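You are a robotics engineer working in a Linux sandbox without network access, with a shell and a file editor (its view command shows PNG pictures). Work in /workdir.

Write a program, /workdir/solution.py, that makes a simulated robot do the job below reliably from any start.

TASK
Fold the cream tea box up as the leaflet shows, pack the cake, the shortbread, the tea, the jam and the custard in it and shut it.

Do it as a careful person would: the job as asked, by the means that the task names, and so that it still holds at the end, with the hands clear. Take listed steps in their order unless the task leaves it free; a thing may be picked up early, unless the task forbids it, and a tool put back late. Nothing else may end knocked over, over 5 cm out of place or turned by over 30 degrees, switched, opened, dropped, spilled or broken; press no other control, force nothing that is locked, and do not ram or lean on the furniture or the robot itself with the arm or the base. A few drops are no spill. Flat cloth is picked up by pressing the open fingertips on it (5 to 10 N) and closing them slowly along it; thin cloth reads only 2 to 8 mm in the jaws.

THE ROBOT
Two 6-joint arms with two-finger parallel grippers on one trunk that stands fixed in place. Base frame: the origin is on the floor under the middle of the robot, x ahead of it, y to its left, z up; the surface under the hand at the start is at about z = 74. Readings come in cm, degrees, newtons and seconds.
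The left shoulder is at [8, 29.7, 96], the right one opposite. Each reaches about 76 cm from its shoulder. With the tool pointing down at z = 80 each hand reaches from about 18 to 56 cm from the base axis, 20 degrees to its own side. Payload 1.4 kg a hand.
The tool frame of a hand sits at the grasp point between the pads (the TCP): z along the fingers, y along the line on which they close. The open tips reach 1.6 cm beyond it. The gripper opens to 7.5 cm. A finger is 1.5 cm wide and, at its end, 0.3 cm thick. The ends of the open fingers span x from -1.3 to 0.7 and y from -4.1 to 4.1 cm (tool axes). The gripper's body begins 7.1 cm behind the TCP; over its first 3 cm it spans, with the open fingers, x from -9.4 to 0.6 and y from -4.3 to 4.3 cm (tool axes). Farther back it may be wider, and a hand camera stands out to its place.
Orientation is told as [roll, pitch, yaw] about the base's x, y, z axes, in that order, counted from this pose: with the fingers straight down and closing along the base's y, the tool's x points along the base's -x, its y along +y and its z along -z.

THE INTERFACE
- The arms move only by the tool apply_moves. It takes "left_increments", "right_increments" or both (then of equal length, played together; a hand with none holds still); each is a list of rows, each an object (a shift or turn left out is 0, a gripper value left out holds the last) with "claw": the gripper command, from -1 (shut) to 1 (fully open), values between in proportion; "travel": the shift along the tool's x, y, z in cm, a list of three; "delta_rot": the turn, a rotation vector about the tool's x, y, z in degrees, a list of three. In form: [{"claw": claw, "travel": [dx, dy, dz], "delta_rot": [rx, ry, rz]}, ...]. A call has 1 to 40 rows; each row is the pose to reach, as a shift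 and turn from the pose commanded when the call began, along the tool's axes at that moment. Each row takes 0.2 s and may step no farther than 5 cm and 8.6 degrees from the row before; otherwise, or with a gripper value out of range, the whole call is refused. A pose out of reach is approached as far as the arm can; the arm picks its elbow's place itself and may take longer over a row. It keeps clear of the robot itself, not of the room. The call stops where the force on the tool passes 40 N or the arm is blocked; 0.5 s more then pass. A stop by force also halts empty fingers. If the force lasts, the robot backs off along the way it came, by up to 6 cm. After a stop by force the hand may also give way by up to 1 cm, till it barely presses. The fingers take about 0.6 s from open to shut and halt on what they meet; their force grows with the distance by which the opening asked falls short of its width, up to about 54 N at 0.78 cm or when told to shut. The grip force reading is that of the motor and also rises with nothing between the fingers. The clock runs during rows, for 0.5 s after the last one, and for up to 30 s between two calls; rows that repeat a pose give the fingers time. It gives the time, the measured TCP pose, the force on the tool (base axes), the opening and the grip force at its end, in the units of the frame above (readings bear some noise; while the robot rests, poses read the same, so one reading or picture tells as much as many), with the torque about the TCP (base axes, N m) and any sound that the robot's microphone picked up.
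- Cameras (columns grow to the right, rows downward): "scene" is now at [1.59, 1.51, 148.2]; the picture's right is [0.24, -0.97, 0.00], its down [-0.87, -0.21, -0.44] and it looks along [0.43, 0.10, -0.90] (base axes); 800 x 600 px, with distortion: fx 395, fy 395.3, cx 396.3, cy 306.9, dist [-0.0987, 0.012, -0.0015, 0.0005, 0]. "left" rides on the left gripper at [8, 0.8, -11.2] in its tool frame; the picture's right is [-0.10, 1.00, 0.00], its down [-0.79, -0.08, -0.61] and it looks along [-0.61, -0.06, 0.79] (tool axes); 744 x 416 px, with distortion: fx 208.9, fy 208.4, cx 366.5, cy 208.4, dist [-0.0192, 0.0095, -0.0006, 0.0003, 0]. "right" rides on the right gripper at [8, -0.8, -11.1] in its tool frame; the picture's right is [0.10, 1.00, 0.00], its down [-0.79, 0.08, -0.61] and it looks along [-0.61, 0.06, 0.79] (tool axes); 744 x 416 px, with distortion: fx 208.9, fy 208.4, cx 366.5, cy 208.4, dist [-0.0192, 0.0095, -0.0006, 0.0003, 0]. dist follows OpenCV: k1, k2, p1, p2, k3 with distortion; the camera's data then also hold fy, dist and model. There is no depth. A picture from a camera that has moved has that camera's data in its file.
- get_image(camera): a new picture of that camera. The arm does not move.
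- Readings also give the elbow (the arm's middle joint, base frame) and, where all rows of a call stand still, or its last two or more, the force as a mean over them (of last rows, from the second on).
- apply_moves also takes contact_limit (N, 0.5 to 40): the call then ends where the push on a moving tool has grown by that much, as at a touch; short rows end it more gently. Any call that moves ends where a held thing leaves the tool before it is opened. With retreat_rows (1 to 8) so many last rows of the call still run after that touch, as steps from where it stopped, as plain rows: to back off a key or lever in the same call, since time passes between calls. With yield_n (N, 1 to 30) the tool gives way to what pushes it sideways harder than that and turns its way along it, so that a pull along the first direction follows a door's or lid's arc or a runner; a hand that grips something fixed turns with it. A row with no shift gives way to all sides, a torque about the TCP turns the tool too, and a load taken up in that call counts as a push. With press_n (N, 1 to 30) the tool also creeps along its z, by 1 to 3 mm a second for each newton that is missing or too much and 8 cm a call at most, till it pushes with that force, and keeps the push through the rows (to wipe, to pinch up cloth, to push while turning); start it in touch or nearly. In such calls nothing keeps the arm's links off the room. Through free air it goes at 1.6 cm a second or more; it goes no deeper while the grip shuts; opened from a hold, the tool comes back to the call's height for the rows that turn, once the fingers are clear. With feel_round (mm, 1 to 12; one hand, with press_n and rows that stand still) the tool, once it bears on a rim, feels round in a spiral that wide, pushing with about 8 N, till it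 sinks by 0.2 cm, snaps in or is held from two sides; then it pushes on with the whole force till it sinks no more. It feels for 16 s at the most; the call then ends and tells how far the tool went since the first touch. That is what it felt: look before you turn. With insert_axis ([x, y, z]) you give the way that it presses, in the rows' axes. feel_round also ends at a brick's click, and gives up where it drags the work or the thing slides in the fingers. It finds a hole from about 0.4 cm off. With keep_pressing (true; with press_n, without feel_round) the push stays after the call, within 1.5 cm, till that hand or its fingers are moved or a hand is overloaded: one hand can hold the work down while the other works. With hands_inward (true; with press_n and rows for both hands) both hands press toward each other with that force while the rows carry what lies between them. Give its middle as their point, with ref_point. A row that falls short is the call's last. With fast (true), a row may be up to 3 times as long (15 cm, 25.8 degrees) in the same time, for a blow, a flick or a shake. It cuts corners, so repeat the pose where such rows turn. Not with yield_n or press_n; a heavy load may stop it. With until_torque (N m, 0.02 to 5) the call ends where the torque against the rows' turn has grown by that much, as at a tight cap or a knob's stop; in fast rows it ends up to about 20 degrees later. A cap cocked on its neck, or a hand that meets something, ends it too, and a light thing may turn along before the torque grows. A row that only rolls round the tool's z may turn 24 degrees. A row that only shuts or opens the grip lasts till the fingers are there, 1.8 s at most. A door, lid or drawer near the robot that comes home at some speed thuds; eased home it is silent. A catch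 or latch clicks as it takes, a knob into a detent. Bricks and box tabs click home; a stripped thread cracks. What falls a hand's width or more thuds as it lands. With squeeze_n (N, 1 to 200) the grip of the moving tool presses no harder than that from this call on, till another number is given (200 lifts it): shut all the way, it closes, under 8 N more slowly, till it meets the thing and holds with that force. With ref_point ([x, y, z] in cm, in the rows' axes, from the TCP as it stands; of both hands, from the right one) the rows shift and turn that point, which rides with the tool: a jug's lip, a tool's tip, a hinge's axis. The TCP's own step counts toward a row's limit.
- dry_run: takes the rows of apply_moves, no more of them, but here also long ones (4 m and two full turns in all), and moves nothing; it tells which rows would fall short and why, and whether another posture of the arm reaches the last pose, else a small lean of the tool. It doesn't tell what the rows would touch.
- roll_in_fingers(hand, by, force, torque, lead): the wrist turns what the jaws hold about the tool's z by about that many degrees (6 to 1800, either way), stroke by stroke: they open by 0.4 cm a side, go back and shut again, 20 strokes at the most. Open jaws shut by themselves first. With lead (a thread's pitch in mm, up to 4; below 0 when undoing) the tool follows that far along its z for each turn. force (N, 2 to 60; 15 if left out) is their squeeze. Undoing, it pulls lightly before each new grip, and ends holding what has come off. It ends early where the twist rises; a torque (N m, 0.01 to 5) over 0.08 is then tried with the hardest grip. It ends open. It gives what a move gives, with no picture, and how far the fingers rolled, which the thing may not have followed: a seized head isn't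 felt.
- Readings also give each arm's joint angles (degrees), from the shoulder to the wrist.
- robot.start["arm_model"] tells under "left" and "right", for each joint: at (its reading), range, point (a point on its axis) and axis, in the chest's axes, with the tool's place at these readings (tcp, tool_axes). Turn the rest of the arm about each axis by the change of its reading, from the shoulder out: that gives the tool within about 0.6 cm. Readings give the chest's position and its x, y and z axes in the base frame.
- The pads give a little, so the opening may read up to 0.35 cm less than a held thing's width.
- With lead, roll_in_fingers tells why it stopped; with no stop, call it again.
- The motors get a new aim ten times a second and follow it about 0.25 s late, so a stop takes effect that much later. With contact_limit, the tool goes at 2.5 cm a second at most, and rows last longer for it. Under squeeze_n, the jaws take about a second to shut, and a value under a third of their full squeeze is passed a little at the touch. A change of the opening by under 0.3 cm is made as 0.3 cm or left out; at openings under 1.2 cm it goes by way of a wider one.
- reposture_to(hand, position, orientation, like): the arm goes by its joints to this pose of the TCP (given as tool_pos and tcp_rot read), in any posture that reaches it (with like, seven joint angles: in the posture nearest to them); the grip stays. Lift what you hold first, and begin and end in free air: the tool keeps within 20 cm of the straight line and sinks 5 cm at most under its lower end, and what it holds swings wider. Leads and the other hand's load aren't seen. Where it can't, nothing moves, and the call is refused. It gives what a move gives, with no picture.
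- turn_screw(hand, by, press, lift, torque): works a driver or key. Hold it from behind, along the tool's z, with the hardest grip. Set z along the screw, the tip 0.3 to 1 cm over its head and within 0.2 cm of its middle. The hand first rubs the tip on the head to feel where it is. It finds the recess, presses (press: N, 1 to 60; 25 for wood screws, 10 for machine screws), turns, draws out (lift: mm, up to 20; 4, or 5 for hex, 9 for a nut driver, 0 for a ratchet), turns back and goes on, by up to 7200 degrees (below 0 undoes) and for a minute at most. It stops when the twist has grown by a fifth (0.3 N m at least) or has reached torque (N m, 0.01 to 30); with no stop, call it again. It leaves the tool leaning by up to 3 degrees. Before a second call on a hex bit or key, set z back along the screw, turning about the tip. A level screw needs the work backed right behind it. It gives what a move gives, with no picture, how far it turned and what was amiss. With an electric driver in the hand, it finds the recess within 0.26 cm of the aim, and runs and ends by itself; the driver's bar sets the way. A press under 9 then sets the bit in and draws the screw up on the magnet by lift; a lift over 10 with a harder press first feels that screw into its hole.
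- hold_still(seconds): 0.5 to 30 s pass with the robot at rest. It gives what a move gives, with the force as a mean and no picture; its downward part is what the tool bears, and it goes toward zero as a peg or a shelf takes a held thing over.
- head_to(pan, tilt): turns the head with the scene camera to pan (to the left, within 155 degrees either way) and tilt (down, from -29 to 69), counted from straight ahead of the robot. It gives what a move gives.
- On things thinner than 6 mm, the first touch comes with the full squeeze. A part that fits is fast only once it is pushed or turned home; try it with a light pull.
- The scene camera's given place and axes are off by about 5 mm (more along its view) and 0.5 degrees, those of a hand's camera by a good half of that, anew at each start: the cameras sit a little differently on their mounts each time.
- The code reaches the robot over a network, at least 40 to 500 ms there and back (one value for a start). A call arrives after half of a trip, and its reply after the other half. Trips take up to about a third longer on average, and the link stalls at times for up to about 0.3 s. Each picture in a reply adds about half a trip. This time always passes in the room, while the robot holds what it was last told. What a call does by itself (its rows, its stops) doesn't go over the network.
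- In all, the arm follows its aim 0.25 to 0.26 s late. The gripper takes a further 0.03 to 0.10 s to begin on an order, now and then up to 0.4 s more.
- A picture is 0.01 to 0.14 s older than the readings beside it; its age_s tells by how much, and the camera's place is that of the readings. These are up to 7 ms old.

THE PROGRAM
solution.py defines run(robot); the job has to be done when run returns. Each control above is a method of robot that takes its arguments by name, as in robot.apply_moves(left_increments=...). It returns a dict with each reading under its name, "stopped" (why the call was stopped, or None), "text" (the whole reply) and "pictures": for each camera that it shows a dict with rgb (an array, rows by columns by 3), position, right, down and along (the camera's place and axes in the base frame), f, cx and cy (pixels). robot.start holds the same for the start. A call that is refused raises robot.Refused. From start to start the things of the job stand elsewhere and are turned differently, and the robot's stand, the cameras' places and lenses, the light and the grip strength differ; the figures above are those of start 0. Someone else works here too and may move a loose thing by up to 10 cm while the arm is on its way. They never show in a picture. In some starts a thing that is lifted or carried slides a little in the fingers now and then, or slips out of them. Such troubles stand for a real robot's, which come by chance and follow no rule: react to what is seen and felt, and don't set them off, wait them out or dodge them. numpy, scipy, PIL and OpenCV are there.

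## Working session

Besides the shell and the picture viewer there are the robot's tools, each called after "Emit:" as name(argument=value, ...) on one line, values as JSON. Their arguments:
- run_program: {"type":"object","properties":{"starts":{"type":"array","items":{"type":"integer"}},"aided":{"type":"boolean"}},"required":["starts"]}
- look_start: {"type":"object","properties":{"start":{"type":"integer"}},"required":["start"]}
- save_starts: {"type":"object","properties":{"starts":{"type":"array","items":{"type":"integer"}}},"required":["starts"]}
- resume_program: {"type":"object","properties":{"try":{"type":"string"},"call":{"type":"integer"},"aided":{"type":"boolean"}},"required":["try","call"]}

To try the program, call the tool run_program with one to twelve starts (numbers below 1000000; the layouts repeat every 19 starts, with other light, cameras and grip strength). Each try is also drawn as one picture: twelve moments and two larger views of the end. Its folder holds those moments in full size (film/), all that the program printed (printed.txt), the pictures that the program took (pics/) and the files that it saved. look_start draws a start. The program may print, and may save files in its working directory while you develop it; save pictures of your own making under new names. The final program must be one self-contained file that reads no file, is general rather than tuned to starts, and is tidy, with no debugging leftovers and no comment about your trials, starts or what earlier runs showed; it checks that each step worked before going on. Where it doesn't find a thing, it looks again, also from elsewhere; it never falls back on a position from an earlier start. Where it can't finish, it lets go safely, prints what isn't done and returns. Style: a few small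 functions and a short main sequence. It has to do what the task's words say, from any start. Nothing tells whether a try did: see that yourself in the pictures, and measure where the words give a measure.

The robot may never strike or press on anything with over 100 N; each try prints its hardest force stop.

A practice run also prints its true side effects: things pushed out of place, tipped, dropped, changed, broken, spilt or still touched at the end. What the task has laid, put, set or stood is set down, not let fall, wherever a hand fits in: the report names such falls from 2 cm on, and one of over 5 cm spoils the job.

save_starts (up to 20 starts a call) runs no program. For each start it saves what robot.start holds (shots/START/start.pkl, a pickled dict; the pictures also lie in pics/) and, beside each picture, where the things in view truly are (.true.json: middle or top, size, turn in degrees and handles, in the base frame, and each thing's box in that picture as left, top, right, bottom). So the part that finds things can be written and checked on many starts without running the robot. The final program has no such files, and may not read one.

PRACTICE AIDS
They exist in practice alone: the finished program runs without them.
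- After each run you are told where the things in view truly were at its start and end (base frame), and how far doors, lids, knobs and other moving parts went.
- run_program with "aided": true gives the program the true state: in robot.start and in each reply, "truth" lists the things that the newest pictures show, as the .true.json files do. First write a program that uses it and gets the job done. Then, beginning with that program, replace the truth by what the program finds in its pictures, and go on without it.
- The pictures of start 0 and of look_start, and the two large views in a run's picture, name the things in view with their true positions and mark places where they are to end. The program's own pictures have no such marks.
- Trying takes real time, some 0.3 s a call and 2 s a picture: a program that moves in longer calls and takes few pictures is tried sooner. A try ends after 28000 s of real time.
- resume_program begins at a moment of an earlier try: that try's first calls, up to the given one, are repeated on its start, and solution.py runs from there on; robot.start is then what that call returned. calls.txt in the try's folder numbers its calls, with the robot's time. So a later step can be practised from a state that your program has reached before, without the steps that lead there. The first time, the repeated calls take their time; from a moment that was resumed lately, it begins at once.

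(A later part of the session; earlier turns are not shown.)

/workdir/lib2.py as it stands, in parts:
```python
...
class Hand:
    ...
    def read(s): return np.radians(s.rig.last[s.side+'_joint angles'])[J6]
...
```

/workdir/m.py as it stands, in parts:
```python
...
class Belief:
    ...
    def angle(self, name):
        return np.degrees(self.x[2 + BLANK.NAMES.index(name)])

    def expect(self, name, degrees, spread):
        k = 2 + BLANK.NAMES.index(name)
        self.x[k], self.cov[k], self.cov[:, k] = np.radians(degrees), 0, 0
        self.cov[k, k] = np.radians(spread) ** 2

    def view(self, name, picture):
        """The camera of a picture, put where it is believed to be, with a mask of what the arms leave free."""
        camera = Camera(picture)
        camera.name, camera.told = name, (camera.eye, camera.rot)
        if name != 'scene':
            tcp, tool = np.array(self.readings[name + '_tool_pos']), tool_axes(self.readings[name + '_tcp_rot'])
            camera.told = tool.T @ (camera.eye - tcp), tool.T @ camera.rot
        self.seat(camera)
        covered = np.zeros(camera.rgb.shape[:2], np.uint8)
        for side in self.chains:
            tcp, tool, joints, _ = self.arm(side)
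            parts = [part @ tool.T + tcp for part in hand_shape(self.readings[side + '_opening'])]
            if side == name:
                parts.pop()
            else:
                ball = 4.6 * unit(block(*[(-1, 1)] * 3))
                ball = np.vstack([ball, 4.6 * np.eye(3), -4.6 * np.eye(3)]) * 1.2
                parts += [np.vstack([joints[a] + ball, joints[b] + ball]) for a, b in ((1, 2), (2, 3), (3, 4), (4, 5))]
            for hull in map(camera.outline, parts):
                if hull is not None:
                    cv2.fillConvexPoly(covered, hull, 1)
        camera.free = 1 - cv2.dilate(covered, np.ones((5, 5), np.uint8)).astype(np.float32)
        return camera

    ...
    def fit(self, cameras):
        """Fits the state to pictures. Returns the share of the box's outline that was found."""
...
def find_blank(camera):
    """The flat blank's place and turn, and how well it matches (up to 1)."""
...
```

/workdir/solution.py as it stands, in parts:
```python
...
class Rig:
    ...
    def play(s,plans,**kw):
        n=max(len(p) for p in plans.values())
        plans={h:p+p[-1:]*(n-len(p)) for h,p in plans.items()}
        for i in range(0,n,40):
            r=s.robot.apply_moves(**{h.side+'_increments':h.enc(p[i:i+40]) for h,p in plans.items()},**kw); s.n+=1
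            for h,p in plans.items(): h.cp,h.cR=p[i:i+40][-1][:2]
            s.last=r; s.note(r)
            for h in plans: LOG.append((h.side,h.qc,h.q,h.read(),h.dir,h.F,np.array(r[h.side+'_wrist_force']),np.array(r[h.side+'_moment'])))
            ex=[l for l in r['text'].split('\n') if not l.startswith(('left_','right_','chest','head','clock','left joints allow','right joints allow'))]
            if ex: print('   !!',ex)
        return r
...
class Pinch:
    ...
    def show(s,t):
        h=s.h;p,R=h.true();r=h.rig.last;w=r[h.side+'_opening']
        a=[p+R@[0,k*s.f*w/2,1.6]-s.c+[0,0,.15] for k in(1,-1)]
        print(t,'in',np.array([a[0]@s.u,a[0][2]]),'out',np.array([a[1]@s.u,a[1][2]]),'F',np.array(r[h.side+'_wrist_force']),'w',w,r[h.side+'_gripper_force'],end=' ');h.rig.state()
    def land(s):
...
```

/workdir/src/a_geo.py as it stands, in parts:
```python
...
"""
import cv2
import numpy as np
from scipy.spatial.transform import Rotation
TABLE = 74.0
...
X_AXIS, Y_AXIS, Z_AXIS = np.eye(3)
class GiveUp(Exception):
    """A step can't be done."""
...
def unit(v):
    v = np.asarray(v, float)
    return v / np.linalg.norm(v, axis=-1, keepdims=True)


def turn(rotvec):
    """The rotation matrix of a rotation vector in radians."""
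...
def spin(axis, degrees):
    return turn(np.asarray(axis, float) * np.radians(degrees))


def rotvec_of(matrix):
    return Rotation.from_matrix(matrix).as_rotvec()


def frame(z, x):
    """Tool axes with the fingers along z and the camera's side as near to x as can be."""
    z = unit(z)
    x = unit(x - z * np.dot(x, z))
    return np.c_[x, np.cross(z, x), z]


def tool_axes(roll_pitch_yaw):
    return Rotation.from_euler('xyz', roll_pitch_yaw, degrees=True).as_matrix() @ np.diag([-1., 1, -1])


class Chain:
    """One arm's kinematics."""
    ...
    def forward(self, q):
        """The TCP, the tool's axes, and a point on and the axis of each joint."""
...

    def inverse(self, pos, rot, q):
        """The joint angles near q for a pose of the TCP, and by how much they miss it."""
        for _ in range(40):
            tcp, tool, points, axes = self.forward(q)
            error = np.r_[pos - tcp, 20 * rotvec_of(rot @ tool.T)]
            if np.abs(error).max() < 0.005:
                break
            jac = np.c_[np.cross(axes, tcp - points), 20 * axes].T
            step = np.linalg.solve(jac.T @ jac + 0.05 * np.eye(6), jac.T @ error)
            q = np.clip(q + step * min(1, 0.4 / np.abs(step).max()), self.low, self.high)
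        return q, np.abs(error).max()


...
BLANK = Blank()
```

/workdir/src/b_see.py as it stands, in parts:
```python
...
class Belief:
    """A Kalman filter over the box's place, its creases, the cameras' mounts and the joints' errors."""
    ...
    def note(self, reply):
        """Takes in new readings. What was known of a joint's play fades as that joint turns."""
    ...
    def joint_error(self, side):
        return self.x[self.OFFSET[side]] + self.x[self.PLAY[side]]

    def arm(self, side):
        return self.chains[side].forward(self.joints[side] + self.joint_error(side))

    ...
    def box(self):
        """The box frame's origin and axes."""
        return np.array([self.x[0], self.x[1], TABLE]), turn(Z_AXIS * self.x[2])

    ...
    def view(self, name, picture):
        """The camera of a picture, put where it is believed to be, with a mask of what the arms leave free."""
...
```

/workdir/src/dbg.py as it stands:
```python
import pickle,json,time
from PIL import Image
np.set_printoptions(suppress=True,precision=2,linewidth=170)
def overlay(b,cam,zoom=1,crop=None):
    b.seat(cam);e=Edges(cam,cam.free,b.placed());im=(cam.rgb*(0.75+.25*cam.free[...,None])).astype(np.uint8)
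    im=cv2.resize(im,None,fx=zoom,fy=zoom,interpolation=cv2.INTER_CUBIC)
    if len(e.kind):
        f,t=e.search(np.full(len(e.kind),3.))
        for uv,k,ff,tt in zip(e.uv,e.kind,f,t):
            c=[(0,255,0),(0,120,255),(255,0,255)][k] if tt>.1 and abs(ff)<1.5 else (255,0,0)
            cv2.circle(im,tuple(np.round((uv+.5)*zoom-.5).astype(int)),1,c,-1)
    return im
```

View /workdir/v/a.png

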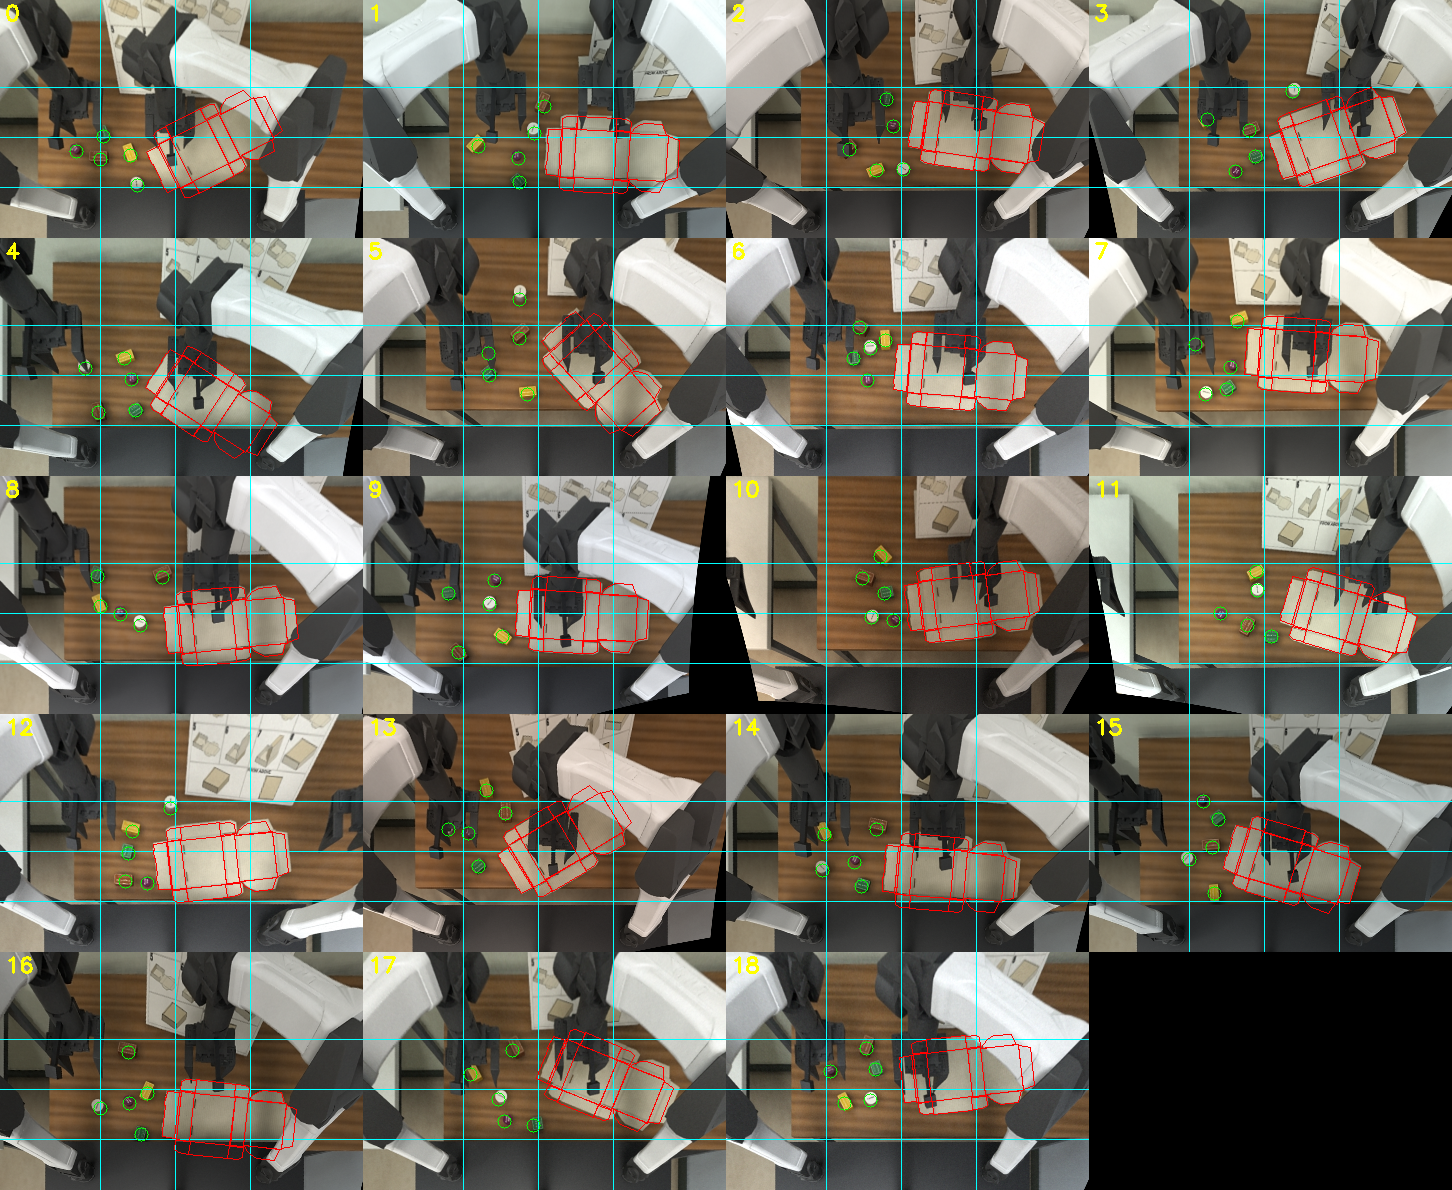

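```bash
cd /workdir; for r in 012 013 014 015 016; do echo == $r; cut -c1-230 runs/${r}_start12/printed.txt | head -16; done; ls runs/016_start12; head -c 1500 runs/016_start12/calls.txt
```

```text
== 012
down in [-2.21  0.15] out [ 5.27 -0.13] F [ 1.3 -0.2 20.6] w 7.48 0.0  box [35.7, -11.5, 74.2] -174.0 0 {}
shut in [-1.84  0.11] out [ 4.48 -0.15] F [ 1.4 -3.1 19.9] w 6.32 6.1  box [35.8, -11.9, 74.2] -174.0 0 {}
arc 40 in [-0.69  0.21] out [3.39 2.39] F [-0.4 -0.8 17.6] w 4.62 5.6  box [35.8, -11.7, 74.2] -174.0 0 {'LF': 33.2}
arc 60 in [-0.29  0.32] out [0.88 1.36] F [ 2.1 -0.9 16.3] w 1.56 0.1  box [35.8, -11.7, 74.2] -174.0 0 {'LF': 14.9}
arc 75 in [-0.24  0.37] out [-0.24  0.37] F [-0.1 -4.1 11.7] w 0.0 5.3  box [35.8, -11.8, 74.2] -174.0 0 {'LF': 14.9}
open in [-0.72  0.51] out [2.9  5.86] F [ 3.5 -0.6  3.1] w 6.46 0.1  box [35.6, -11.3, 74.2] -174.0 0 {'LF': 14.9}
upright in [-2.79  2.49] out [3.74 2.51] F [-3.8  0.9  1.1] w 6.53 0.1  box [35.5, -10.4, 74.2] -174.0 0 {'LF': 14.9}
   UNREACHABLE right [ 38.96 -44.34  79.52] 0.3836777193665516 [-33.8   69.6   52.46  91.5   57.68 -48.28]
round in [0.42 2.62] out [2.51 0.52] F [ 2.3 -2.1 -1. ] w 2.96 0.1  box [35.5, -10.1, 74.2] -174.0 0 {'LF': 15.0}
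pinch in [0.67 2.51] out [0.84 2.34] F [-1.   0.5  0.2] w 0.24 22.8  box [35.7, -9.4, 74.2] -174.0 0 {'LF': 41.3}
fold 80 in [-1.03  3.  ] out [-0.8   2.95] F [ 3.7 -1.4  4.7] w 0.24 23.3  box [35.5, -9.0, 74.2] -174.0 0 {'LF': 74.4}
open in [0.71 3.  ] out [2.87 0.87] F [-5.8  4.3  2.1] w 3.03 0.0  box [36.4, -9.5, 74.2] -175.0 0 {'LF': 36.8}
later box [36.4, -9.5, 74.2] -175.0 0 {'LF': 36.8}
fold 95 in [-1.61  3.29] out [-1.37  3.29] F [3.4 0.8 7.8] w 0.24 24.3  box [35.9, -9.1, 74.2] -175.0 0 {'LF': 88.9}
Traceback (most recent call last):
== 013
down in [-2.14  0.11] out [ 5.33 -0.17] F [-0.6  0.  20.7] w 7.48 0.0  box [35.7, -11.5, 74.2] -174.0 0 {}
shut in [-1.94  0.11] out [ 4.71 -0.16] F [ 2.7 -3.4 20.1] w 6.66 6.4  box [35.8, -11.7, 74.2] -174.0 0 {}
arc 45 in [-1.4   0.22] out [1.13 1.61] F [ 0.5  3.8 21.3] w 2.89 0.0  box [35.8, -11.9, 74.2] -174.0 0 {}
open in [-1.35  0.32] out [4.16 3.74] F [1.6 2.3 8.6] w 6.49 0.0  box [35.8, -11.9, 74.2] -174.0 0 {}
upright in [-3.04  2.44] out [3.49 2.42] F [-4.   1.7  1.2] w 6.53 0.1  box [35.8, -11.7, 74.2] -174.0 0 {}
   UNREACHABLE right [ 39.21 -45.16  79.97] 0.0005356656747181887 [-33.44  66.19  55.2   88.95  60.85 -45.64]
round in [-0.11  2.79] out [2.28 0.73] F [ 3.2 -4.  -1.9] w 3.16 0.2  box [35.8, -11.7, 74.2] -174.0 0 {}
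pinch in [1.15 1.58] out [1.15 1.58] F [ 3.  -2.7 -1.6] w 0.0 0.0  box [35.8, -11.7, 74.2] -174.0 0 {}
fold 70 in [0.67 1.43] out [0.67 1.43] F [ 4.3 -3.  -1.9] w 0.0 0.1  box [35.8, -11.7, 74.2] -174.0 0 {}
open in [-0.02  3.27] out [3.06 0.7 ] F [-3.9  3.9  1.1] w 4.01 0.1  box [35.8, -11.8, 74.2] -174.0 0 {}
later box [35.8, -11.8, 74.2] -174.0 0 {}
fold 90 in [-0.18  1.65] out [-0.18  1.65] F [ 4.5 -2.6 -1. ] w 0.0 32.2  box [35.8, -11.8, 74.2] -174.0 0 {}
open in [-0.08  3.3 ] out [3.   0.73] F [-4.6  4.1  1.2] w 4.01 0.0  box [35.8, -11.9, 74.2] -174.0 0 {}
later box [35.8, -11.9, 74.2] -174.0 0 {}
fold 110 in [-1.04  1.41] out [-1.04  1.41] F [ 2.3 -0.5 -1.2] w 0.0 32.3  box [35.8, -11.9, 74.2] -174.0 0 {}
open in [-0.8   2.92] out [2.84 1.25] F [-4.6  2.1  0.9] w 4.01 0.1  box [35.8, -11.9, 74.2] -174.0 0 {}
== 014
down in [-2.18  0.12] out [ 5.29 -0.16] F [-1.2  0.4 24.5] w 7.48 0.0  box [35.7, -11.5, 74.2] -174.0 0 {}
shut in [-1.86  0.1 ] out [ 4.52 -0.16] F [ 2.1 -1.8 22. ] w 6.39 6.7  box [35.8, -11.8, 74.2] -174.0 0 {}
arc 45 in [-0.8   0.15] out [3.35 2.81] F [ 0.9  0.3 24.5] w 4.93 5.4  box [35.8, -11.9, 74.2] -174.0 0 {'LF': 42.8}
open in [-0.7   0.32] out [4.72 3.88] F [ 0.4 -0.2  7.7] w 6.49 0.0  box [35.8, -11.9, 74.2] -174.0 0 {'LF': 18.0}
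upright in [-3.    2.48] out [3.53 2.46] F [-3.9  2.4  1.4] w 6.53 0.2  box [35.7, -11.4, 74.2] -174.0 0 {'LF': 18.0}
   UNREACHABLE right [ 39.21 -44.96  79.97] 0.0004788442970493634 [-33.24  65.83  55.9   88.5   60.75 -45.43]
round in [0.13 2.68] out [2.38 0.77] F [ 3.7 -4.4 -2. ] w 2.96 0.0  box [35.7, -10.8, 74.2] -174.0 0 {'LF': 18.0}
pinch in [0.3  2.92] out [0.47 2.76] F [-1.4  0.4  1.6] w 0.24 34.7  box [35.8, -9.8, 74.2] -175.0 0 {'LF': 44.4}
fold 75 in [-0.89  3.39] out [-0.66  3.31] F [ 1.7 -2.3  6.2] w 0.24 35.0  box [36.0, -9.7, 74.2] -175.0 0 {'LF': 67.2}
open in [-0.12  3.03] out [2.98 0.42] F [-4.7  4.2  1.2] w 4.05 0.1  box [35.9, -9.9, 74.2] -175.0 0 {'LF': 32.9}
later box [35.9, -9.9, 74.2] -175.0 0 {'LF': 32.9}
fold 75 in [-0.86  3.53] out [-0.63  3.45] F [ 3.4 -3.5  7.5] w 0.24 37.2  box [35.7, -9.5, 74.2] -175.0 0 {'LF': 64.8}
open in [-0.12  3.15] out [2.98 0.54] F [-3.2  3.7  1. ] w 4.05 0.1  box [35.7, -9.5, 74.2] -175.0 0 {'LF': 34.8}
later box [35.7, -9.5, 74.2] -175.0 0 {'LF': 34.8}
   !! ['stopped in row 17 (right hand): the held thing left the tool; the commanded pose is now the measured one']
fold 95 in [-0.4   1.65] out [-0.4   1.65] F [ 0.7 -0.7  0.6] w 0.0 43.5  box [34.5, -7.0, 74.2] -174.0 0 {'LF': 26.6}
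== 015
 l aim [0. 3. 0.] tip [-0.77  3.61 -0.27] F [-0.98  1.21 23.5 ] op 0.0  box [35.7, -11.5, 74.1] -174.0 0 {}
down in [-2.21  0.11] out [ 5.26 -0.17] F [ 0.9  0.3 21.5] w 7.48 0.0  box [35.7, -11.5, 74.1] -174.0 0 {}
shut in [-2.11  0.13] out [ 4.58 -0.14] F [ 1.1 -1.7 19.8] w 6.7 8.6  box [35.7, -11.5, 74.1] -174.0 0 {}
arc 45 in [-1.7   0.17] out [2.42 2.55] F [ 0.9  2.8 24.7] w 4.76 0.1  box [35.7, -11.5, 74.1] -174.0 0 {}
open in [-1.68  0.84] out [4.78 4.56] F [ 1.   1.  -2.6] w 7.45 0.1  box [35.8, -11.5, 74.1] -174.0 0 {}
upright in [-1.89  0.87] out [5.56 0.88] F [-4.3  1.9  1.7] w 7.45 0.1  box [35.8, -11.5, 74.1] -174.0 0 {}
60 in [-7.02  2.79] out [0.42 2.41] F [ 4.7 -2.1 -2.2] w 7.45 0.1  box [35.8, -11.5, 74.1] -174.0 0 {}
fold 90 in [-8.94  3.5 ] out [-1.5   3.11] F [ 4.5 -1.4 -1.4] w 7.45 0.0  box [35.8, -11.5, 74.1] -174.0 0 {}
back in [-3.75  2.55] out [3.7  2.39] F [-4.6  1.   0. ] w 7.45 0.1  box [35.8, -11.5, 74.1] -174.0 0 {}
fold 120 in [-10.46   2.79] out [-3.02  2.45] F [ 3.6 -0.2 -0.8] w 7.45 0.0  box [35.8, -11.5, 74.1] -174.0 0 {}
back in [-3.73  2.53] out [3.72 2.37] F [-4.2  1.2  0.6] w 7.45 0.0  box [35.8, -11.5, 74.1] -174.0 0 {}
fold 140 in [-11.16   2.29] out [-3.72  1.97] F [-0.2  0.2  2.2] w 7.45 0.1  box [35.8, -11.5, 74.1] -174.0 0 {}
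back in [-3.84  2.6 ] out [3.61 2.45] F [-5.2  1.9  1.4] w 7.45 0.0  box [35.8, -11.5, 74.1] -174.0 0 {}
fold 160 in [-11.6    1.15] out [-4.16  0.85] F [ 0.2 -0.7  1.9] w 7.45 0.0  box [35.8, -11.5, 74.1] -174.0 0 {}
back in [-3.88  2.54] out [3.57 2.41] F [-5.2  1.3  1.1] w 7.45 0.0  box [35.8, -11.5, 74.1] -174.0 0 {}
fold 175 in [-11.76   0.54] out [-4.32  0.24] F [-0.6 -1.6  2. ] w 7.45 0.3  box [35.8, -11.5, 74.1] -174.0 0 {}
== 016
 l aim [0. 3. 0.] tip [-0.8   3.65 -0.28] F [-0.96  1.41 23.8 ] op 0.0  box [35.7, -11.5, 74.1] -174.0 0 {}
down in [-2.21  0.1 ] out [ 5.27 -0.16] F [-0.9  0.9 20.7] w 7.48 0.0  box [35.7, -11.5, 74.1] -174.0 0 {}
shut in [-1.97  0.13] out [ 3.95 -0.12] F [ 3.5 -3.1 19.7] w 5.92 2.0  box [35.8, -11.5, 74.1] -174.0 0 {}
arc 45 in [-0.8   0.19] out [3.11 2.54] F [ 0.9 -0.5 20.5] w 4.56 4.4  box [35.8, -11.5, 74.1] -174.0 0 {'LF': 37.0}
open in [-1.52  0.79] out [4.94 4.5 ] F [ 0.1  0.5 -1.9] w 7.45 0.0  box [35.8, -11.5, 74.1] -174.0 0 {'LF': 12.9}
upright in [-1.9   0.91] out [5.55 0.93] F [-4.3  1.8  1.7] w 7.45 0.1  box [35.8, -11.5, 74.1] -174.0 0 {'LF': 12.9}
60 in [-4.48  2.73] out [3.03 3.  ] F [ 4.3 -8.3 -1.4] w 7.51 2.8  box [35.8, -11.5, 74.1] -174.0 0 {'LF': 29.9, 'lid': 4.0}
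fold 90 in [-6.25  3.44] out [1.22 3.83] F [ 4.8 -5.6 -0.3] w 7.48 2.1  box [35.8, -11.5, 74.1] -174.0 0 {'LF': 65.8, 'lid': 1.0}
back in [-3.42  2.52] out [4.03 2.55] F [-3.8  1.6  1.9] w 7.45 0.2  box [35.8, -11.5, 74.1] -174.0 0 {'LF': 34.0}
fold 120 in [-8.53  4.04] out [-1.05  4.34] F [ 3.1 -2.2  6.8] w 7.48 1.4  box [35.8, -11.5, 74.1] -174.0 0 {'LF': 96.7}
back in [-3.39  2.57] out [4.06 2.58] F [-3.7  1.1  0.6] w 7.45 0.0  box [35.8, -11.5, 74.1] -174.0 0 {'LF': 46.5}
fold 140 in [-10.08   2.63] out [-2.6   2.63] F [-0.3 -1.7  5.1] w 7.48 0.7  box [35.8, -11.5, 74.1] -174.0 0 {'LF': 130.4}
back in [-3.48  2.51] out [3.97 2.52] F [-4.7  1.8  1.4] w 7.45 0.0  box [35.8, -11.5, 74.1] -174.0 0 {'LF': 68.1}
fold 160 in [-10.72   1.47] out [-3.24  1.45] F [ 0.1 -2.   4.6] w 7.48 0.5  box [35.8, -11.5, 74.1] -174.0 0 {'LF': 154.5}
back in [-3.52  2.55] out [3.93 2.52] F [-5.2  1.1  1.1] w 7.45 0.0  box [35.8, -11.5, 74.1] -174.0 0 {'LF': 83.4}
fold 175 in [-11.1    0.84] out [-3.65  0.74] F [-0.2 -1.6  4.1] w 7.45 0.6  box [35.8, -11.5, 74.1] -174.0 0 {'LF': 169.9}
calls.txt
film
film.png
pics
printed.txt
solution.py
1 2.9 s apply_moves
2 4.5 s apply_moves
3 8.0 s apply_moves
4 9.8 s apply_moves
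5 11.5 s apply_moves
6 16.0 s apply_moves
7 17.2 s apply_moves
8 17.4 s get_image
9 20.0 s apply_moves
10 24.3 s apply_moves
11 26.6 s apply_moves
12 29.7 s apply_moves
13 31.4 s apply_moves
14 33.2 s apply_moves
15 35.8 s apply_moves
16 38.0 s apply_moves
17 40.9 s apply_moves
18 43.4 s apply_moves
19 46.7 s apply_moves
20 46.9 s get_image
21 47.1 s get_image
22 49.9 s apply_moves
23 53.4 s apply_moves
24 56.2 s apply_moves
25 59.9 s apply_moves
26 80.6 s hold_still
27 83.5 s apply_moves
28 84.6 s apply_moves
29 84.7 s get_image
30 85.0 s get_image
31 95.7 s hold_still
```

```bash
cd /workdir; cat > src/c_move.py <<'E'


# ---------------------------------------------------------------- motion

OPEN, TIP = 7.5, np.array([0, 0, 1.6])


class Way(NamedTuple):
    """A waypoint: the tool's point `on` is to be at `point`, and to push with `force` there."""
    point: np.ndarray
    axes: np.ndarray
    opening: float = 0
    on: np.ndarray = TIP
    force: np.ndarray = np.zeros(3)

    def tcp(self):
        return self.point - self.axes @ self.on

    def shifted(self, shift):
        return self._replace(point=self.point + shift)

    def pressing(self, newtons):
        return self._replace(force=-newtons * Z_AXIS)


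class Hand:
    """Turns waypoints into rows, allowing for the joints' errors, friction and softness."""
    STIFFNESS = np.array([8000, 8000, 8000, 1800, 1600, 1600])
    FRICTION = np.radians([0.25, 0.9, 0.8, 0.7, 0.8, 0.7])

    def __init__(self, belief, side):
        self.belief, self.side, self.chain = belief, side, belief.chains[side]
        self.opening, self.bias = OPEN, np.zeros(6)
        self.restart()

    def restart(self):
        """Goes on from the measured pose, which the robot now takes as the commanded one."""
        self.sent = self.reading('tool_pos'), tool_axes(self.reading('tcp_rot'))
        self.aim = self.command = self.belief.joints[self.side]
        self.drag, self.torque = np.zeros(6), np.zeros(6)

    def reading(self, name):
        return np.array(self.belief.readings[f'{self.side}_{name}'])

    def where(self, on=TIP):
        tcp, tool = self.belief.arm(self.side)[:2]
        return tcp + tool @ on

    def aimed(self):
        """The waypoint at which the hand is meant to be now."""
        tcp, tool = self.chain.forward(self.aim + self.belief.joint_error(self.side))[:2]
        return Way(tcp + tool @ TIP, tool, self.opening)

    def solve(self, way, near=None):
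        """The joint readings for a waypoint, or None where it is out of reach."""
        error = self.belief.joint_error(self.side)
        seeds = [self.chain.guess(way.tcp(), way.axes) if near is None else near + error]
        q, miss = self.chain.inverse(way.tcp(), way.axes, seeds[0], error)
        return q - error if miss < 0.3 else None

    def step(self, q, torque, opening, pace):
        """Rows that take the arm to the joint readings q, loaded with a torque."""
        self.drag = np.clip(self.drag + (q - self.aim) / 0.003, -1, 1)
        command = q + self.bias + self.drag * self.FRICTION + torque / self.STIFFNESS
        command = np.clip(command, self.chain.low, self.chain.high)
        for count in itertools.count(1):
            shares = np.linspace(0, 1, count + 1)
            poses = [self.chain.forward(self.command + k * (command - self.command))[:2] for k in shares]
            if all(np.linalg.norm(b[0] - a[0]) < pace and np.trace(a[1].T @ b[1]) > 1 + 2 * np.cos(0.14)
                   for a, b in zip(poses, poses[1:])):
                break
        rows = [(*pose, self.opening + k * (opening - self.opening)) for pose, k in zip(poses[1:], shares[1:])]
        self.aim, self.command, self.torque, self.opening = q, command, torque, opening
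        return rows

    def rows(self, ways, pace=2.5):
        """Rows along straight lines through waypoints, each of about `pace` cm at the most."""
        rows = []
        for way in ways:
            now, torque = self.aimed(), self.torque
            start, swing = now.tcp() + now.axes @ way.on, rotvec_of(now.axes.T @ way.axes)
            count = int(max(np.linalg.norm(way.point - start) / pace, np.linalg.norm(swing) / 0.1,
                            abs(way.opening - now.opening) / 1.5)) + 1
            for k in np.arange(1, count + 1) / count:
                between = way._replace(point=start + k * (way.point - start), axes=now.axes @ turn(swing * k))
                q = self.solve(between, self.aim)
                if q is None:
                    raise GiveUp(f'the {self.side} hand cannot reach {way.point.round()}')
                joints, axes = self.chain.forward(q + self.belief.joint_error(self.side))[2:]
                load = (np.cross(between.point - joints, way.force) * axes).sum(1)
                rows += self.step(q, torque + k * (load - torque), now.opening + k * (way.opening - now.opening), 4.5)
        return rows

    def travel(self, way, height):
        """Rows that rise to a height over the table, swing across and come down to a waypoint."""
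        def raised(low):
            return low.shifted(Z_AXIS * max(0, TABLE + height - low.point[2]))
        q = self.solve(raised(way))
        if q is None:
            raise GiveUp(f'the {self.side} hand cannot reach {way.point.round()}')
        return self.rows([raised(self.aimed())], 3.5) + self.step(q, np.zeros(6), way.opening, 4.5) + self.rows([way])

    def increments(self, rows):
        pos, rot = self.sent
        return [{'claw': float(np.clip(2 * opening / OPEN - 1, -1, 1)), 'travel': (rot.T @ (p - pos)).tolist(),
                 'delta_rot': np.degrees(rotvec_of(rot.T @ r)).tolist()} for p, r, opening in rows]


class Rig:
    """The robot with both hands and all that is known of the scene."""

    def __init__(self, robot):
        self.robot, self.belief = robot, Belief(robot.start)
        self.left, self.right = Hand(self.belief, 'left'), Hand(self.belief, 'right')

    def play(self, plans, **options):
        """Plays each hand's rows together. False if the robot stopped early."""
        length = max(map(len, plans.values()))
        plans = {hand: rows + rows[-1:] * (length - len(rows)) for hand, rows in plans.items()}
        for first in range(0, length, 40):
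            part = {hand: rows[first:first + 40] for hand, rows in plans.items()}
            reply = self.robot.apply_moves(**{hand.side + '_increments': hand.increments(rows)
                                              for hand, rows in part.items()}, **options)
            self.belief.note(reply)
            for hand, rows in part.items():
                hand.sent = rows[-1][:2]
            if reply['stopped'] or 'commanded pose is now' in reply['text']:
                for hand in plans:
                    hand.restart()
                return False
        return True

    def move(self, hand, ways, pace=2.5, rest=0, **options):
        rows = hand.rows(ways, pace)
        return self.play({hand: rows + rows[-1:] * rest}, **options)

    def go(self, hand, way, height=9):
        return self.play({hand: hand.travel(way, height)})

    def settle(self, hand):
        """Takes out what the hand, in free air, is off its aim."""
        hand.bias = np.clip(hand.bias + 0.8 * (hand.aim - self.belief.joints[hand.side]), -0.03, 0.03)

    def picture(self, name):
        return self.belief.view(name, self.robot.get_image(camera=name)['pictures'][name])

    def spot(self, x, y, z=0):
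        """A point given in the box's frame."""
        origin, axes = self.belief.box()
        return origin + axes @ [x, y, z]
E
python3 - <<'E'
import re
s=open('/workdir/src/a_geo.py').read()
s=s.replace("import cv2\nimport numpy","import itertools\nfrom typing import NamedTuple\n\nimport cv2\nimport numpy")
s=s.replace('''    def inverse(self, pos, rot, q):
        """The joint angles near q for a pose of the TCP, and by how much they miss it."""''','''    def guess(self, pos, rot):
        """Joint angles from which to seek a pose."""
        out = pos - rot @ [4.4, 0, 18] - self.points[0]
        heading = np.arctan2(out[1], out[0])
        q = np.r_[heading, np.radians([30, 70, 0, 90, 0])]
        tool = self.forward(q)[1]
        return q + np.eye(6)[5] * np.arctan2(rot[:, 0] @ tool[:, 1], rot[:, 0] @ tool[:, 0])

    def inverse(self, pos, rot, q, error):
        """The joint angles near q for a pose of the TCP, and by how much they miss it."""''')
s=s.replace("error = np.r_[pos - tcp, 20 * rotvec_of(rot @ tool.T)]\n            if np.abs(error).max()","miss = np.r_[pos - tcp, 20 * rotvec_of(rot @ tool.T)]\n            if np.abs(miss).max()")
s=s.replace("jac.T @ error)","jac.T @ miss)").replace("self.low, self.high)\n        return q, np.abs(error).max()","self.low + error, self.high + error)\n        return q, np.abs(miss).max()")
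open('/workdir/src/a_geo.py','w').write(s)
E
cat src/a_geo.py src/b_see.py src/c_move.py src/dbg.py > m.py; python3 - <<'E'
import sys;sys.path.insert(0,'/workdir')
from m import *
s=pickle.load(open('/workdir/shots/9/start.pkl','rb'))
for k in('left','right'):
    c=Chain(s,k);print(k,np.degrees(c.home),np.degrees(c.low),np.degrees(c.high),s['arm_model'][k]['at'],s[k+'_joint angles']);print(c.axes,c.points)
    t,R=c.forward(np.radians(s[k+'_joint angles'])[Chain.JOINTS])[:2];print(t,s[k+'_tool_pos'],np.degrees(c.guess(t,R)))
E
```

```text
left [ 4.08 13.28 96.59 70.17 90.23  3.96] [-148.  -88.    2.  -88.    2. -118.] [173. 118. 175.  88. 178. 118.] [4.08, 13.28, 0.0, 96.59, 70.17, 90.23, 3.96] [4.1, 13.3, 0.0, 96.6, 70.2, 90.2, 4.0]
[[ 0.    0.   -1.  ]
 [ 0.07  1.    0.  ]
 [ 0.07  1.    0.  ]
 [ 0.07  1.    0.  ]
 [ 1.   -0.07 -0.  ]
 [ 0.   -0.    1.  ]] [[  6.    30.    91.91]
 [  7.99  29.86  96.  ]
 [ 14.04  29.42 121.69]
 [ 39.06  27.64 119.01]
 [ 43.    27.36 111.61]
 [ 39.05  27.66 108.08]]
[34.63 27.7  94.97] [34.66, 27.73, 94.97] [-4.11 30.   70.    0.   90.   23.14]
right [45.32 19.17 89.03 71.78 90.75 44.61] [-148.  -88.    2.  -88.    2. -118.] [173. 118. 175.  88. 178. 118.] [45.32, 19.17, 0.0, 89.03, 71.78, 90.75, 44.61] [45.3, 19.2, 0.0, 89.0, 71.8, 90.7, 44.6]
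[[ 0.    0.    1.  ]
 [-0.71  0.7   0.  ]
 [-0.71  0.7   0.  ]
 [-0.71  0.7   0.  ]
 [-0.7  -0.71 -0.  ]
 [ 0.01 -0.01 -1.  ]] [[  6.   -30.    91.91]
 [  7.4  -28.58  96.  ]
 [ 13.5  -22.41 120.94]
 [ 31.18  -4.53 118.98]
 [ 33.97  -1.72 111.58]
 [ 31.22  -4.56 108.05]]
[26.94 -4.72 94.91] [26.94, -4.74, 94.91] [45.34 30.   70.    0.   90.   79.36]
```

```bash
cd /workdir; python3 - <<'E'
s=open('/workdir/src/a_geo.py').read()
old=s[s.index("        out = pos - rot @ [4.4, 0, 18]"):s.index("    def inverse")]
s=s.replace(old,'''        out = pos - rot @ [4.4, 0, 18] - self.points[0]
        q = np.r_[np.arctan2(out[1], out[0]) * self.axes[0, 2], np.radians([30, 70, 80, 90, 0])]
        _, tool, _, axes = self.forward(q)
        q[5] = np.arctan2(np.cross(tool[:, 0], rot[:, 0]) @ axes[5], tool[:, 0] @ rot[:, 0])
        return q

''')
open('/workdir/src/a_geo.py','w').write(s)
s=open('/workdir/src/c_move.py').read()
s=s.replace('''        seeds = [self.chain.guess(way.tcp(), way.axes) if near is None else near + error]
        q, miss = self.chain.inverse(way.tcp(), way.axes, seeds[0], error)''','''        seed = self.chain.guess(way.tcp(), way.axes) if near is None else near + error
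        q, miss = self.chain.inverse(way.tcp(), way.axes, seed, error)''')
open('/workdir/src/c_move.py','w').write(s)
E
cat > src/d_prep.py <<'E'


# ---------------------------------------------------------------- getting ready

DOWN = -Z_AXIS
PARK = {'left': Way(np.array([25, 45, 98]), frame(DOWN, -X_AXIS), OPEN),
        'right': Way(np.array([22, -48, 98]), frame(DOWN, -X_AXIS), OPEN)}


def park(rig, *hands):
    rig.play({hand: hand.travel(PARK[hand.side], 18) for hand in hands})


def leaning(hand, point, camera=None, opening=0):
    """A waypoint with the fingers as nearly upright as the arm's reach allows, and the camera toward a given side."""
    out = unit((point - hand.chain.points[0]) * [1, 1, 0])
    for lean in np.radians(np.arange(0, 52, 3)):
        way = Way(point, frame(out * np.sin(lean) + DOWN * np.cos(lean), -out if camera is None else camera), opening)
        if hand.solve(way.shifted(2.5 * out)) is not None:
            return way
    raise GiveUp(f'the {hand.side} hand cannot reach {point.round()}')


def find_box(rig):
    """Parks the arms and finds the blank with the head camera."""
    for hand in (rig.left, rig.right):
        rig.belief.note(rig.robot.reposture_to(hand=hand.side, position=(hand.reading('tool_pos') + Z_AXIS).tolist(),
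                                               orientation=hand.reading('tcp_rot').tolist()))
        hand.restart()
    park(rig, rig.left, rig.right)
    camera = rig.picture('scene')
    pose, match = find_blank(camera)
    rig.belief.x[Belief.POSE] = pose
    rig.belief.cov[Belief.POSE, Belief.POSE] = np.diag([1.2, 1.2, 0.04]) ** 2
    print('scene', match, rig.belief.fit([camera]))


def calibrate(rig, hand, views):
    """Learns an arm's errors from its camera's pictures of the flat blank."""
    for x, y, z, heading in views:
        point = rig.spot(x, y, z)
        out = unit((point - hand.chain.points[0]) * [1, 1, 0])
        rig.go(hand, leaning(hand, point, spin(Z_AXIS, heading) @ -out, OPEN), z)
        camera = rig.picture(hand.side)
        print('view', rig.belief.fit([camera]), np.degrees(rig.belief.joint_error(hand.side)), rig.belief.x[:3])
E
cat > src/dev.py <<'E'


# ---- development helpers
import pickle, base64, zlib, time
np.set_printoptions(suppress=True, precision=2, linewidth=190)
TRUTH, SHOTS, CALLS = {}, [], [0]
class Spy:
    def __init__(s, robot, calls=0):
        s.r, s.start = robot, robot.start; CALLS[0] = calls; s.eat(robot.start)
    def eat(s, r):
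        for t in r.get('truth', []) or []: TRUTH[t['name'].replace('cream tea box ', '')] = t
    def __getattr__(s, name):
        f = getattr(s.r, name)
        if not callable(f) or name == 'Refused': return f
        def g(**kw):
            r = f(**kw); CALLS[0] += 1; s.eat(r)
            if name not in ('get_image', 'dry_run'):
                ex = [l for l in r['text'].split('\n') if l and not l.startswith(('left_', 'right_', 'chest', 'head', 'clock', 'left joints allow', 'right joints allow'))]
                if ex: print('   !!', CALLS[0], ex)
            return r
        return g
TN = {'front': 'front wall', 'top': 'wall top', 'inner': 'inner wall', 'back': 'back wall', 'flap': 'lid flap', 'left wing': 'left lid wing', 'right wing': 'right lid wing'}
def tang(name):
    t = TRUTH.get(TN.get(name, name)) or TRUTH.get(name); return None if t is None else t['now']
def tpose():
    b = TRUTH['cream tea box']; return np.array([*b['centre'][:2], np.radians(b['yaw'] % 360 - 180)])
def state(rig, tag=''):
    b = rig.belief
    if 'cream tea box' not in TRUTH:
        print(tag, '| call', CALLS[0], b.x[:3] * [1, 1, 57.3], {n: round(b.angle(n)) for n in BLANK.NAMES[1:] if abs(b.angle(n)) > 1}); return
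    ab = lambda k: ''.join(w[0] for w in k.split()).upper() if ' ' in k else k
    print(tag, '| call', CALLS[0], 'box', tpose() * [1, 1, 57.3], 'err', (b.x[:3] - tpose()) * [1, 1, 57.3], 'tilt', TRUTH['cream tea box']['tilt'],
          ' '.join(f'{ab(n)}:{tang(n):.0f}/{b.angle(n):.0f}' for n in BLANK.NAMES[1:] if tang(n) is not None and (abs(tang(n)) > 1 or abs(b.angle(n)) > 1)))
def cheat(rig, *names):
    b = rig.belief; b.x[:2] = tpose()[:2]
    if abs(b.x[2] - tpose()[2]) > .012: b.x[2] = tpose()[2]
    for n in names or BLANK.NAMES[1:]:
        if tang(n) is not None: b.expect(n, tang(n), 1)
def tips(rig, hand, tag=''):
    o, B = rig.belief.box(); w = float(hand.reading('opening')); a = hand.aimed()
    print(tag, hand.side[0], 'aim', (a.point - o) @ B, 'tips', *[(hand.where([0, k * w / 2, 1.6]) - o) @ B for k in ((1, -1) if w > .5 else (0,))], 'F', hand.reading('wrist_force') @ B, 'w', w, hand.reading('gripper_force'), end=' '); state(rig)
def frozen(rig):
    rig.belief.readings = {k: v for k, v in rig.belief.readings.items() if k not in ('pictures', 'text', 'truth')}
    robot, rig.robot = rig.robot, None
    def plain(o):
        if isinstance(o, (Rig, Hand, Belief, Chain)): return ('obj', type(o).__name__, id(o), {k: plain(v) for k, v in o.__dict__.items()})
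        if isinstance(o, dict): return {k: plain(v) for k, v in o.items()}
        if isinstance(o, tuple) and hasattr(o, '_fields'): return ('nt', type(o).__name__, [plain(v) for v in o])
        return o
    d = pickle.dumps((plain(rig), CALLS[0], TRUTH)); rig.robot = robot; return d
def thaw(data):
    seen = {}
    def rich(o):
        if isinstance(o, tuple) and len(o) == 4 and isinstance(o[0], str) and o[0] == 'obj':
            if o[2] not in seen:
                seen[o[2]] = x = object.__new__(globals()[o[1]]); x.__dict__.update({k: rich(v) for k, v in o[3].items()})
            return seen[o[2]]
        if isinstance(o, tuple) and len(o) == 3 and isinstance(o[0], str) and o[0] == 'nt': return globals()[o[1]](*[rich(v) for v in o[2]])
        if isinstance(o, dict): return {k: rich(v) for k, v in o.items()}
        return o
    p, calls, truth = pickle.loads(data); return rich(p), calls, truth
def mark(rig, name):
    open(f'mark_{name}.pkl', 'wb').write(frozen(rig)); state(rig, '=== MARK ' + name)
def begin(robot):
    if 'SAVED' not in globals(): return Rig(Spy(robot))
    rig, calls, truth = thaw(zlib.decompress(base64.b64decode(SAVED))); TRUTH.update(truth); rig.robot = Spy(robot, calls); return rig
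_picture = Rig.picture
def picture(rig, name):
    pic = rig.robot.get_image(camera=name)['pictures'][name]
    ok, jpg = cv2.imencode('.png', pic['rgb'])
    open(f'shot_{CALLS[0]:04d}_{name}.pkl', 'wb').write(pickle.dumps((name, {**pic, 'rgb': jpg}, frozen(rig))))
    return rig.belief.view(name, pic)
Rig.picture = picture
def load_shot(f):
    name, pic, fr = pickle.load(open(f, 'rb')); pic['rgb'] = cv2.imdecode(pic['rgb'], 1); rig, calls, truth = thaw(fr)
    TRUTH.clear(); TRUTH.update(truth); CALLS[0] = calls; return rig, name, pic
E
cat > build.py <<'E'
"""build.py EXPERIMENT [RUN MARK]: writes solution.py (and m.py)"""
import sys,glob,base64,zlib,pickle
core=''.join(open(f).read() for f in sorted(glob.glob('src/[a-z]_*.py')))
dev=open('src/dev.py').read()
open('m.py','w').write(core+dev+open('src/dbg.py').read())
if len(sys.argv)>1:
    out=core+dev
    if len(sys.argv)>2:
        d=glob.glob(f'runs/{int(sys.argv[2]):03d}_*')[0];data=open(f'{d}/mark_{sys.argv[3]}.pkl','rb').read()
        out+=f"SAVED={base64.b64encode(zlib.compress(data))!r}\n";print('resume',d,'call',pickle.loads(data)[1])
    open('solution.py','w').write(out+open(f'ex/{sys.argv[1]}.py').read())
E
mkdir -p ex; cat > ex/e1.py <<'E'
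def run(robot):
    rig = begin(robot)
    find_box(rig); state(rig)
    calibrate(rig, rig.right, [(0, -6, 12, 0), (2, -14, 5, 70), (-3, -22, 5, -70), (6, -4, 4, 0), (-3, 4, 4, 70), (0, 0, 4, -60)])
    park(rig, rig.right); state(rig)
    calibrate(rig, rig.left, [(0, 12, 12, 0), (-4, 8, 5, 70), (5, 12, 5, -70), (-6, 0, 4, 0)])
    park(rig, rig.left)
    rig.belief.fit([rig.picture('scene')])
    mark(rig, 'cal')
E
cat > fake.py <<'E'
"""Kinematic stand-in for the robot: checks row limits and reach."""
from m import *
class Fake:
    class Refused(Exception): pass
    def __init__(s,start):
        s.start=start;s.ch={k:Chain(start,k) for k in('left','right')}
        s.q={k:np.radians(start[k+'_joint angles'])[Chain.JOINTS] for k in s.ch};s.cmd={k:s.ch[k].forward(s.q[k])[:2] for k in s.ch};s.w={k:7.5 for k in s.ch};s.t=0;s.hook=None
    def reply(s):
        r=dict(stopped=None,text='',clock=s.t)
        for k in s.ch:
            p,R=s.ch[k].forward(s.q[k])[:2];r[k+'_tool_pos']=p;r[k+'_tcp_rot']=Rotation.from_matrix(R@np.diag([-1,1,-1])).as_euler('xyz',degrees=True)
            r[k+'_joint angles']=np.insert(np.degrees(s.q[k]),2,0);r[k+'_opening']=s.w[k];r[k+'_gripper_force']=0;r[k+'_wrist_force']=np.zeros(3)
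        return r
    def apply_moves(s,**kw):
        base=dict(s.cmd);rows={k:kw[k+'_increments'] for k in s.ch if k+'_increments' in kw};n=len(list(rows.values())[0]);assert n<=40
        for i in range(n):
            for k in rows:
                w=rows[k][i];p=base[k][0]+base[k][1]@w['travel'];R=base[k][1]@turn(np.radians(w['delta_rot']))
                assert np.linalg.norm(p-s.cmd[k][0])<5 and np.degrees(np.linalg.norm(rotvec_of(R.T@s.cmd[k][1])))<8.6
                s.cmd[k]=p,R;s.q[k],e=s.ch[k].inverse(p,R,s.q[k],0);s.w[k]=(w['claw']+1)*3.75
                if e>.1: print('  fake: miss',k,e,p)
            s.t+=.2
            if s.hook: s.hook(s)
        s.t+=.7;return s.reply()
    def reposture_to(s,**kw): return s.reply()
    def hold_still(s,seconds): s.t+=seconds;return s.reply()
    def head_to(s,**kw): return s.reply()
    def get_image(s,camera): return dict(pictures=s.start['pictures'])
E
python3 build.py e1; cat > t6.py <<'E'
from fake import *
import m
s=pickle.load(open('shots/9/start.pkl','rb'));f=Fake(s)
Rig.picture=m._picture
exec(open('ex/e1.py').read());fit=Belief.fit;Belief.fit=lambda s,c:0
t=time.time();run(f);print(f.t,time.time()-t)
E
python3 t6.py; rm -f mark_*.pkl
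```

```text
scene 0.67573124 0
 | call 4 [ 39. -11.  -3.] {}
view 0 [0. 0. 0. 0. 0. 0.] [ 39.   -11.    -0.05]
view 0 [0. 0. 0. 0. 0. 0.] [ 39.   -11.    -0.05]
view 0 [0. 0. 0. 0. 0. 0.] [ 39.   -11.    -0.05]
view 0 [0. 0. 0. 0. 0. 0.] [ 39.   -11.    -0.05]
view 0 [0. 0. 0. 0. 0. 0.] [ 39.   -11.    -0.05]
view 0 [0. 0. 0. 0. 0. 0.] [ 39.   -11.    -0.05]
 | call 17 [ 39. -11.  -3.] {}
view 0 [0. 0. 0. 0. 0. 0.] [ 39.   -11.    -0.05]
view 0 [0. 0. 0. 0. 0. 0.] [ 39.   -11.    -0.05]
view 0 [0. 0. 0. 0. 0. 0.] [ 39.   -11.    -0.05]
view 0 [0. 0. 0. 0. 0. 0.] [ 39.   -11.    -0.05]Traceback (most recent call last):
  File "/workdir/t6.py", line 6, in <module>
    t=time.time();run(f);print(f.t,time.time()-t)
                  ~~~^^^
  File "<string>", line 7, in run
  File "/workdir/m.py", line 682, in park
    rig.play({hand: hand.travel(PARK[hand.side], 18) for hand in hands})
                    ~~~~~~~~~~~^^^^^^^^^^^^^^^^^^^^^
  File "/workdir/m.py", line 622, in travel
    return self.rows([raised(self.aimed())], 3.5) + self.step(q, np.zeros(6), way.opening, 4.5) + self.rows([way])
           ~~~~~~~~~^^^^^^^^^^^^^^^^^^^^^^^^^^^^^
  File "/workdir/m.py", line 609, in rows
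    raise GiveUp(f'the {self.side} hand cannot reach {way.point.round()}')
m.GiveUp: the left hand cannot reach [ 33. -11.  92.]
```

```bash
cd /workdir; python3 - <<'E'
s=open('/workdir/src/c_move.py').read()
old=s[s.index("    def travel("):s.index("    def increments")]
s=s.replace(old,'''    def raised(self, way, height):
        """A waypoint lifted to a height over the table, and drawn in as far as the reach demands."""
        high = way.pressing(0).shifted(Z_AXIS * max(0, TABLE + height - way.point[2]))
        for pull in range(20):
            if self.solve(high.shifted(-pull * self.outward(way.point))) is not None:
                return high.shifted(-pull * self.outward(way.point))
        raise GiveUp(f'the {self.side} hand cannot reach {way.point.round()}')

    def travel(self, way, height):
        """Rows that rise to a height, swing across and come down to a waypoint."""
        rows = self.rows([self.raised(self.aimed(), height)], 3.5)
        return rows + self.step(self.solve(self.raised(way, height)), np.zeros(6), way.opening, 4.5) + self.rows([way])

''')
s=s.replace('''    def aimed(self):''','''    def outward(self, point):
        return unit((point - self.chain.points[0]) * [1, 1, 0])

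    def aimed(self):''')
open('/workdir/src/c_move.py','w').write(s)
s=open('/workdir/src/d_prep.py').read()
s=s.replace("    out = unit((point - hand.chain.points[0]) * [1, 1, 0])\n    for lean","    out = hand.outward(point)\n    for lean")
s=s.replace("        out = unit((point - hand.chain.points[0]) * [1, 1, 0])\n","").replace("@ -out, OPEN","@ -hand.outward(point), OPEN")
open('/workdir/src/d_prep.py','w').write(s)
E
python3 build.py e1; python3 t6.py | tail -3; rm -f mark_*.pkl
```

```text
view 0 [0. 0. 0. 0. 0. 0.] [ 39.   -11.    -0.05]
=== MARK cal | call 27 [ 39. -11.  -3.] {}
49.90000000000015 0.8375632762908936
```

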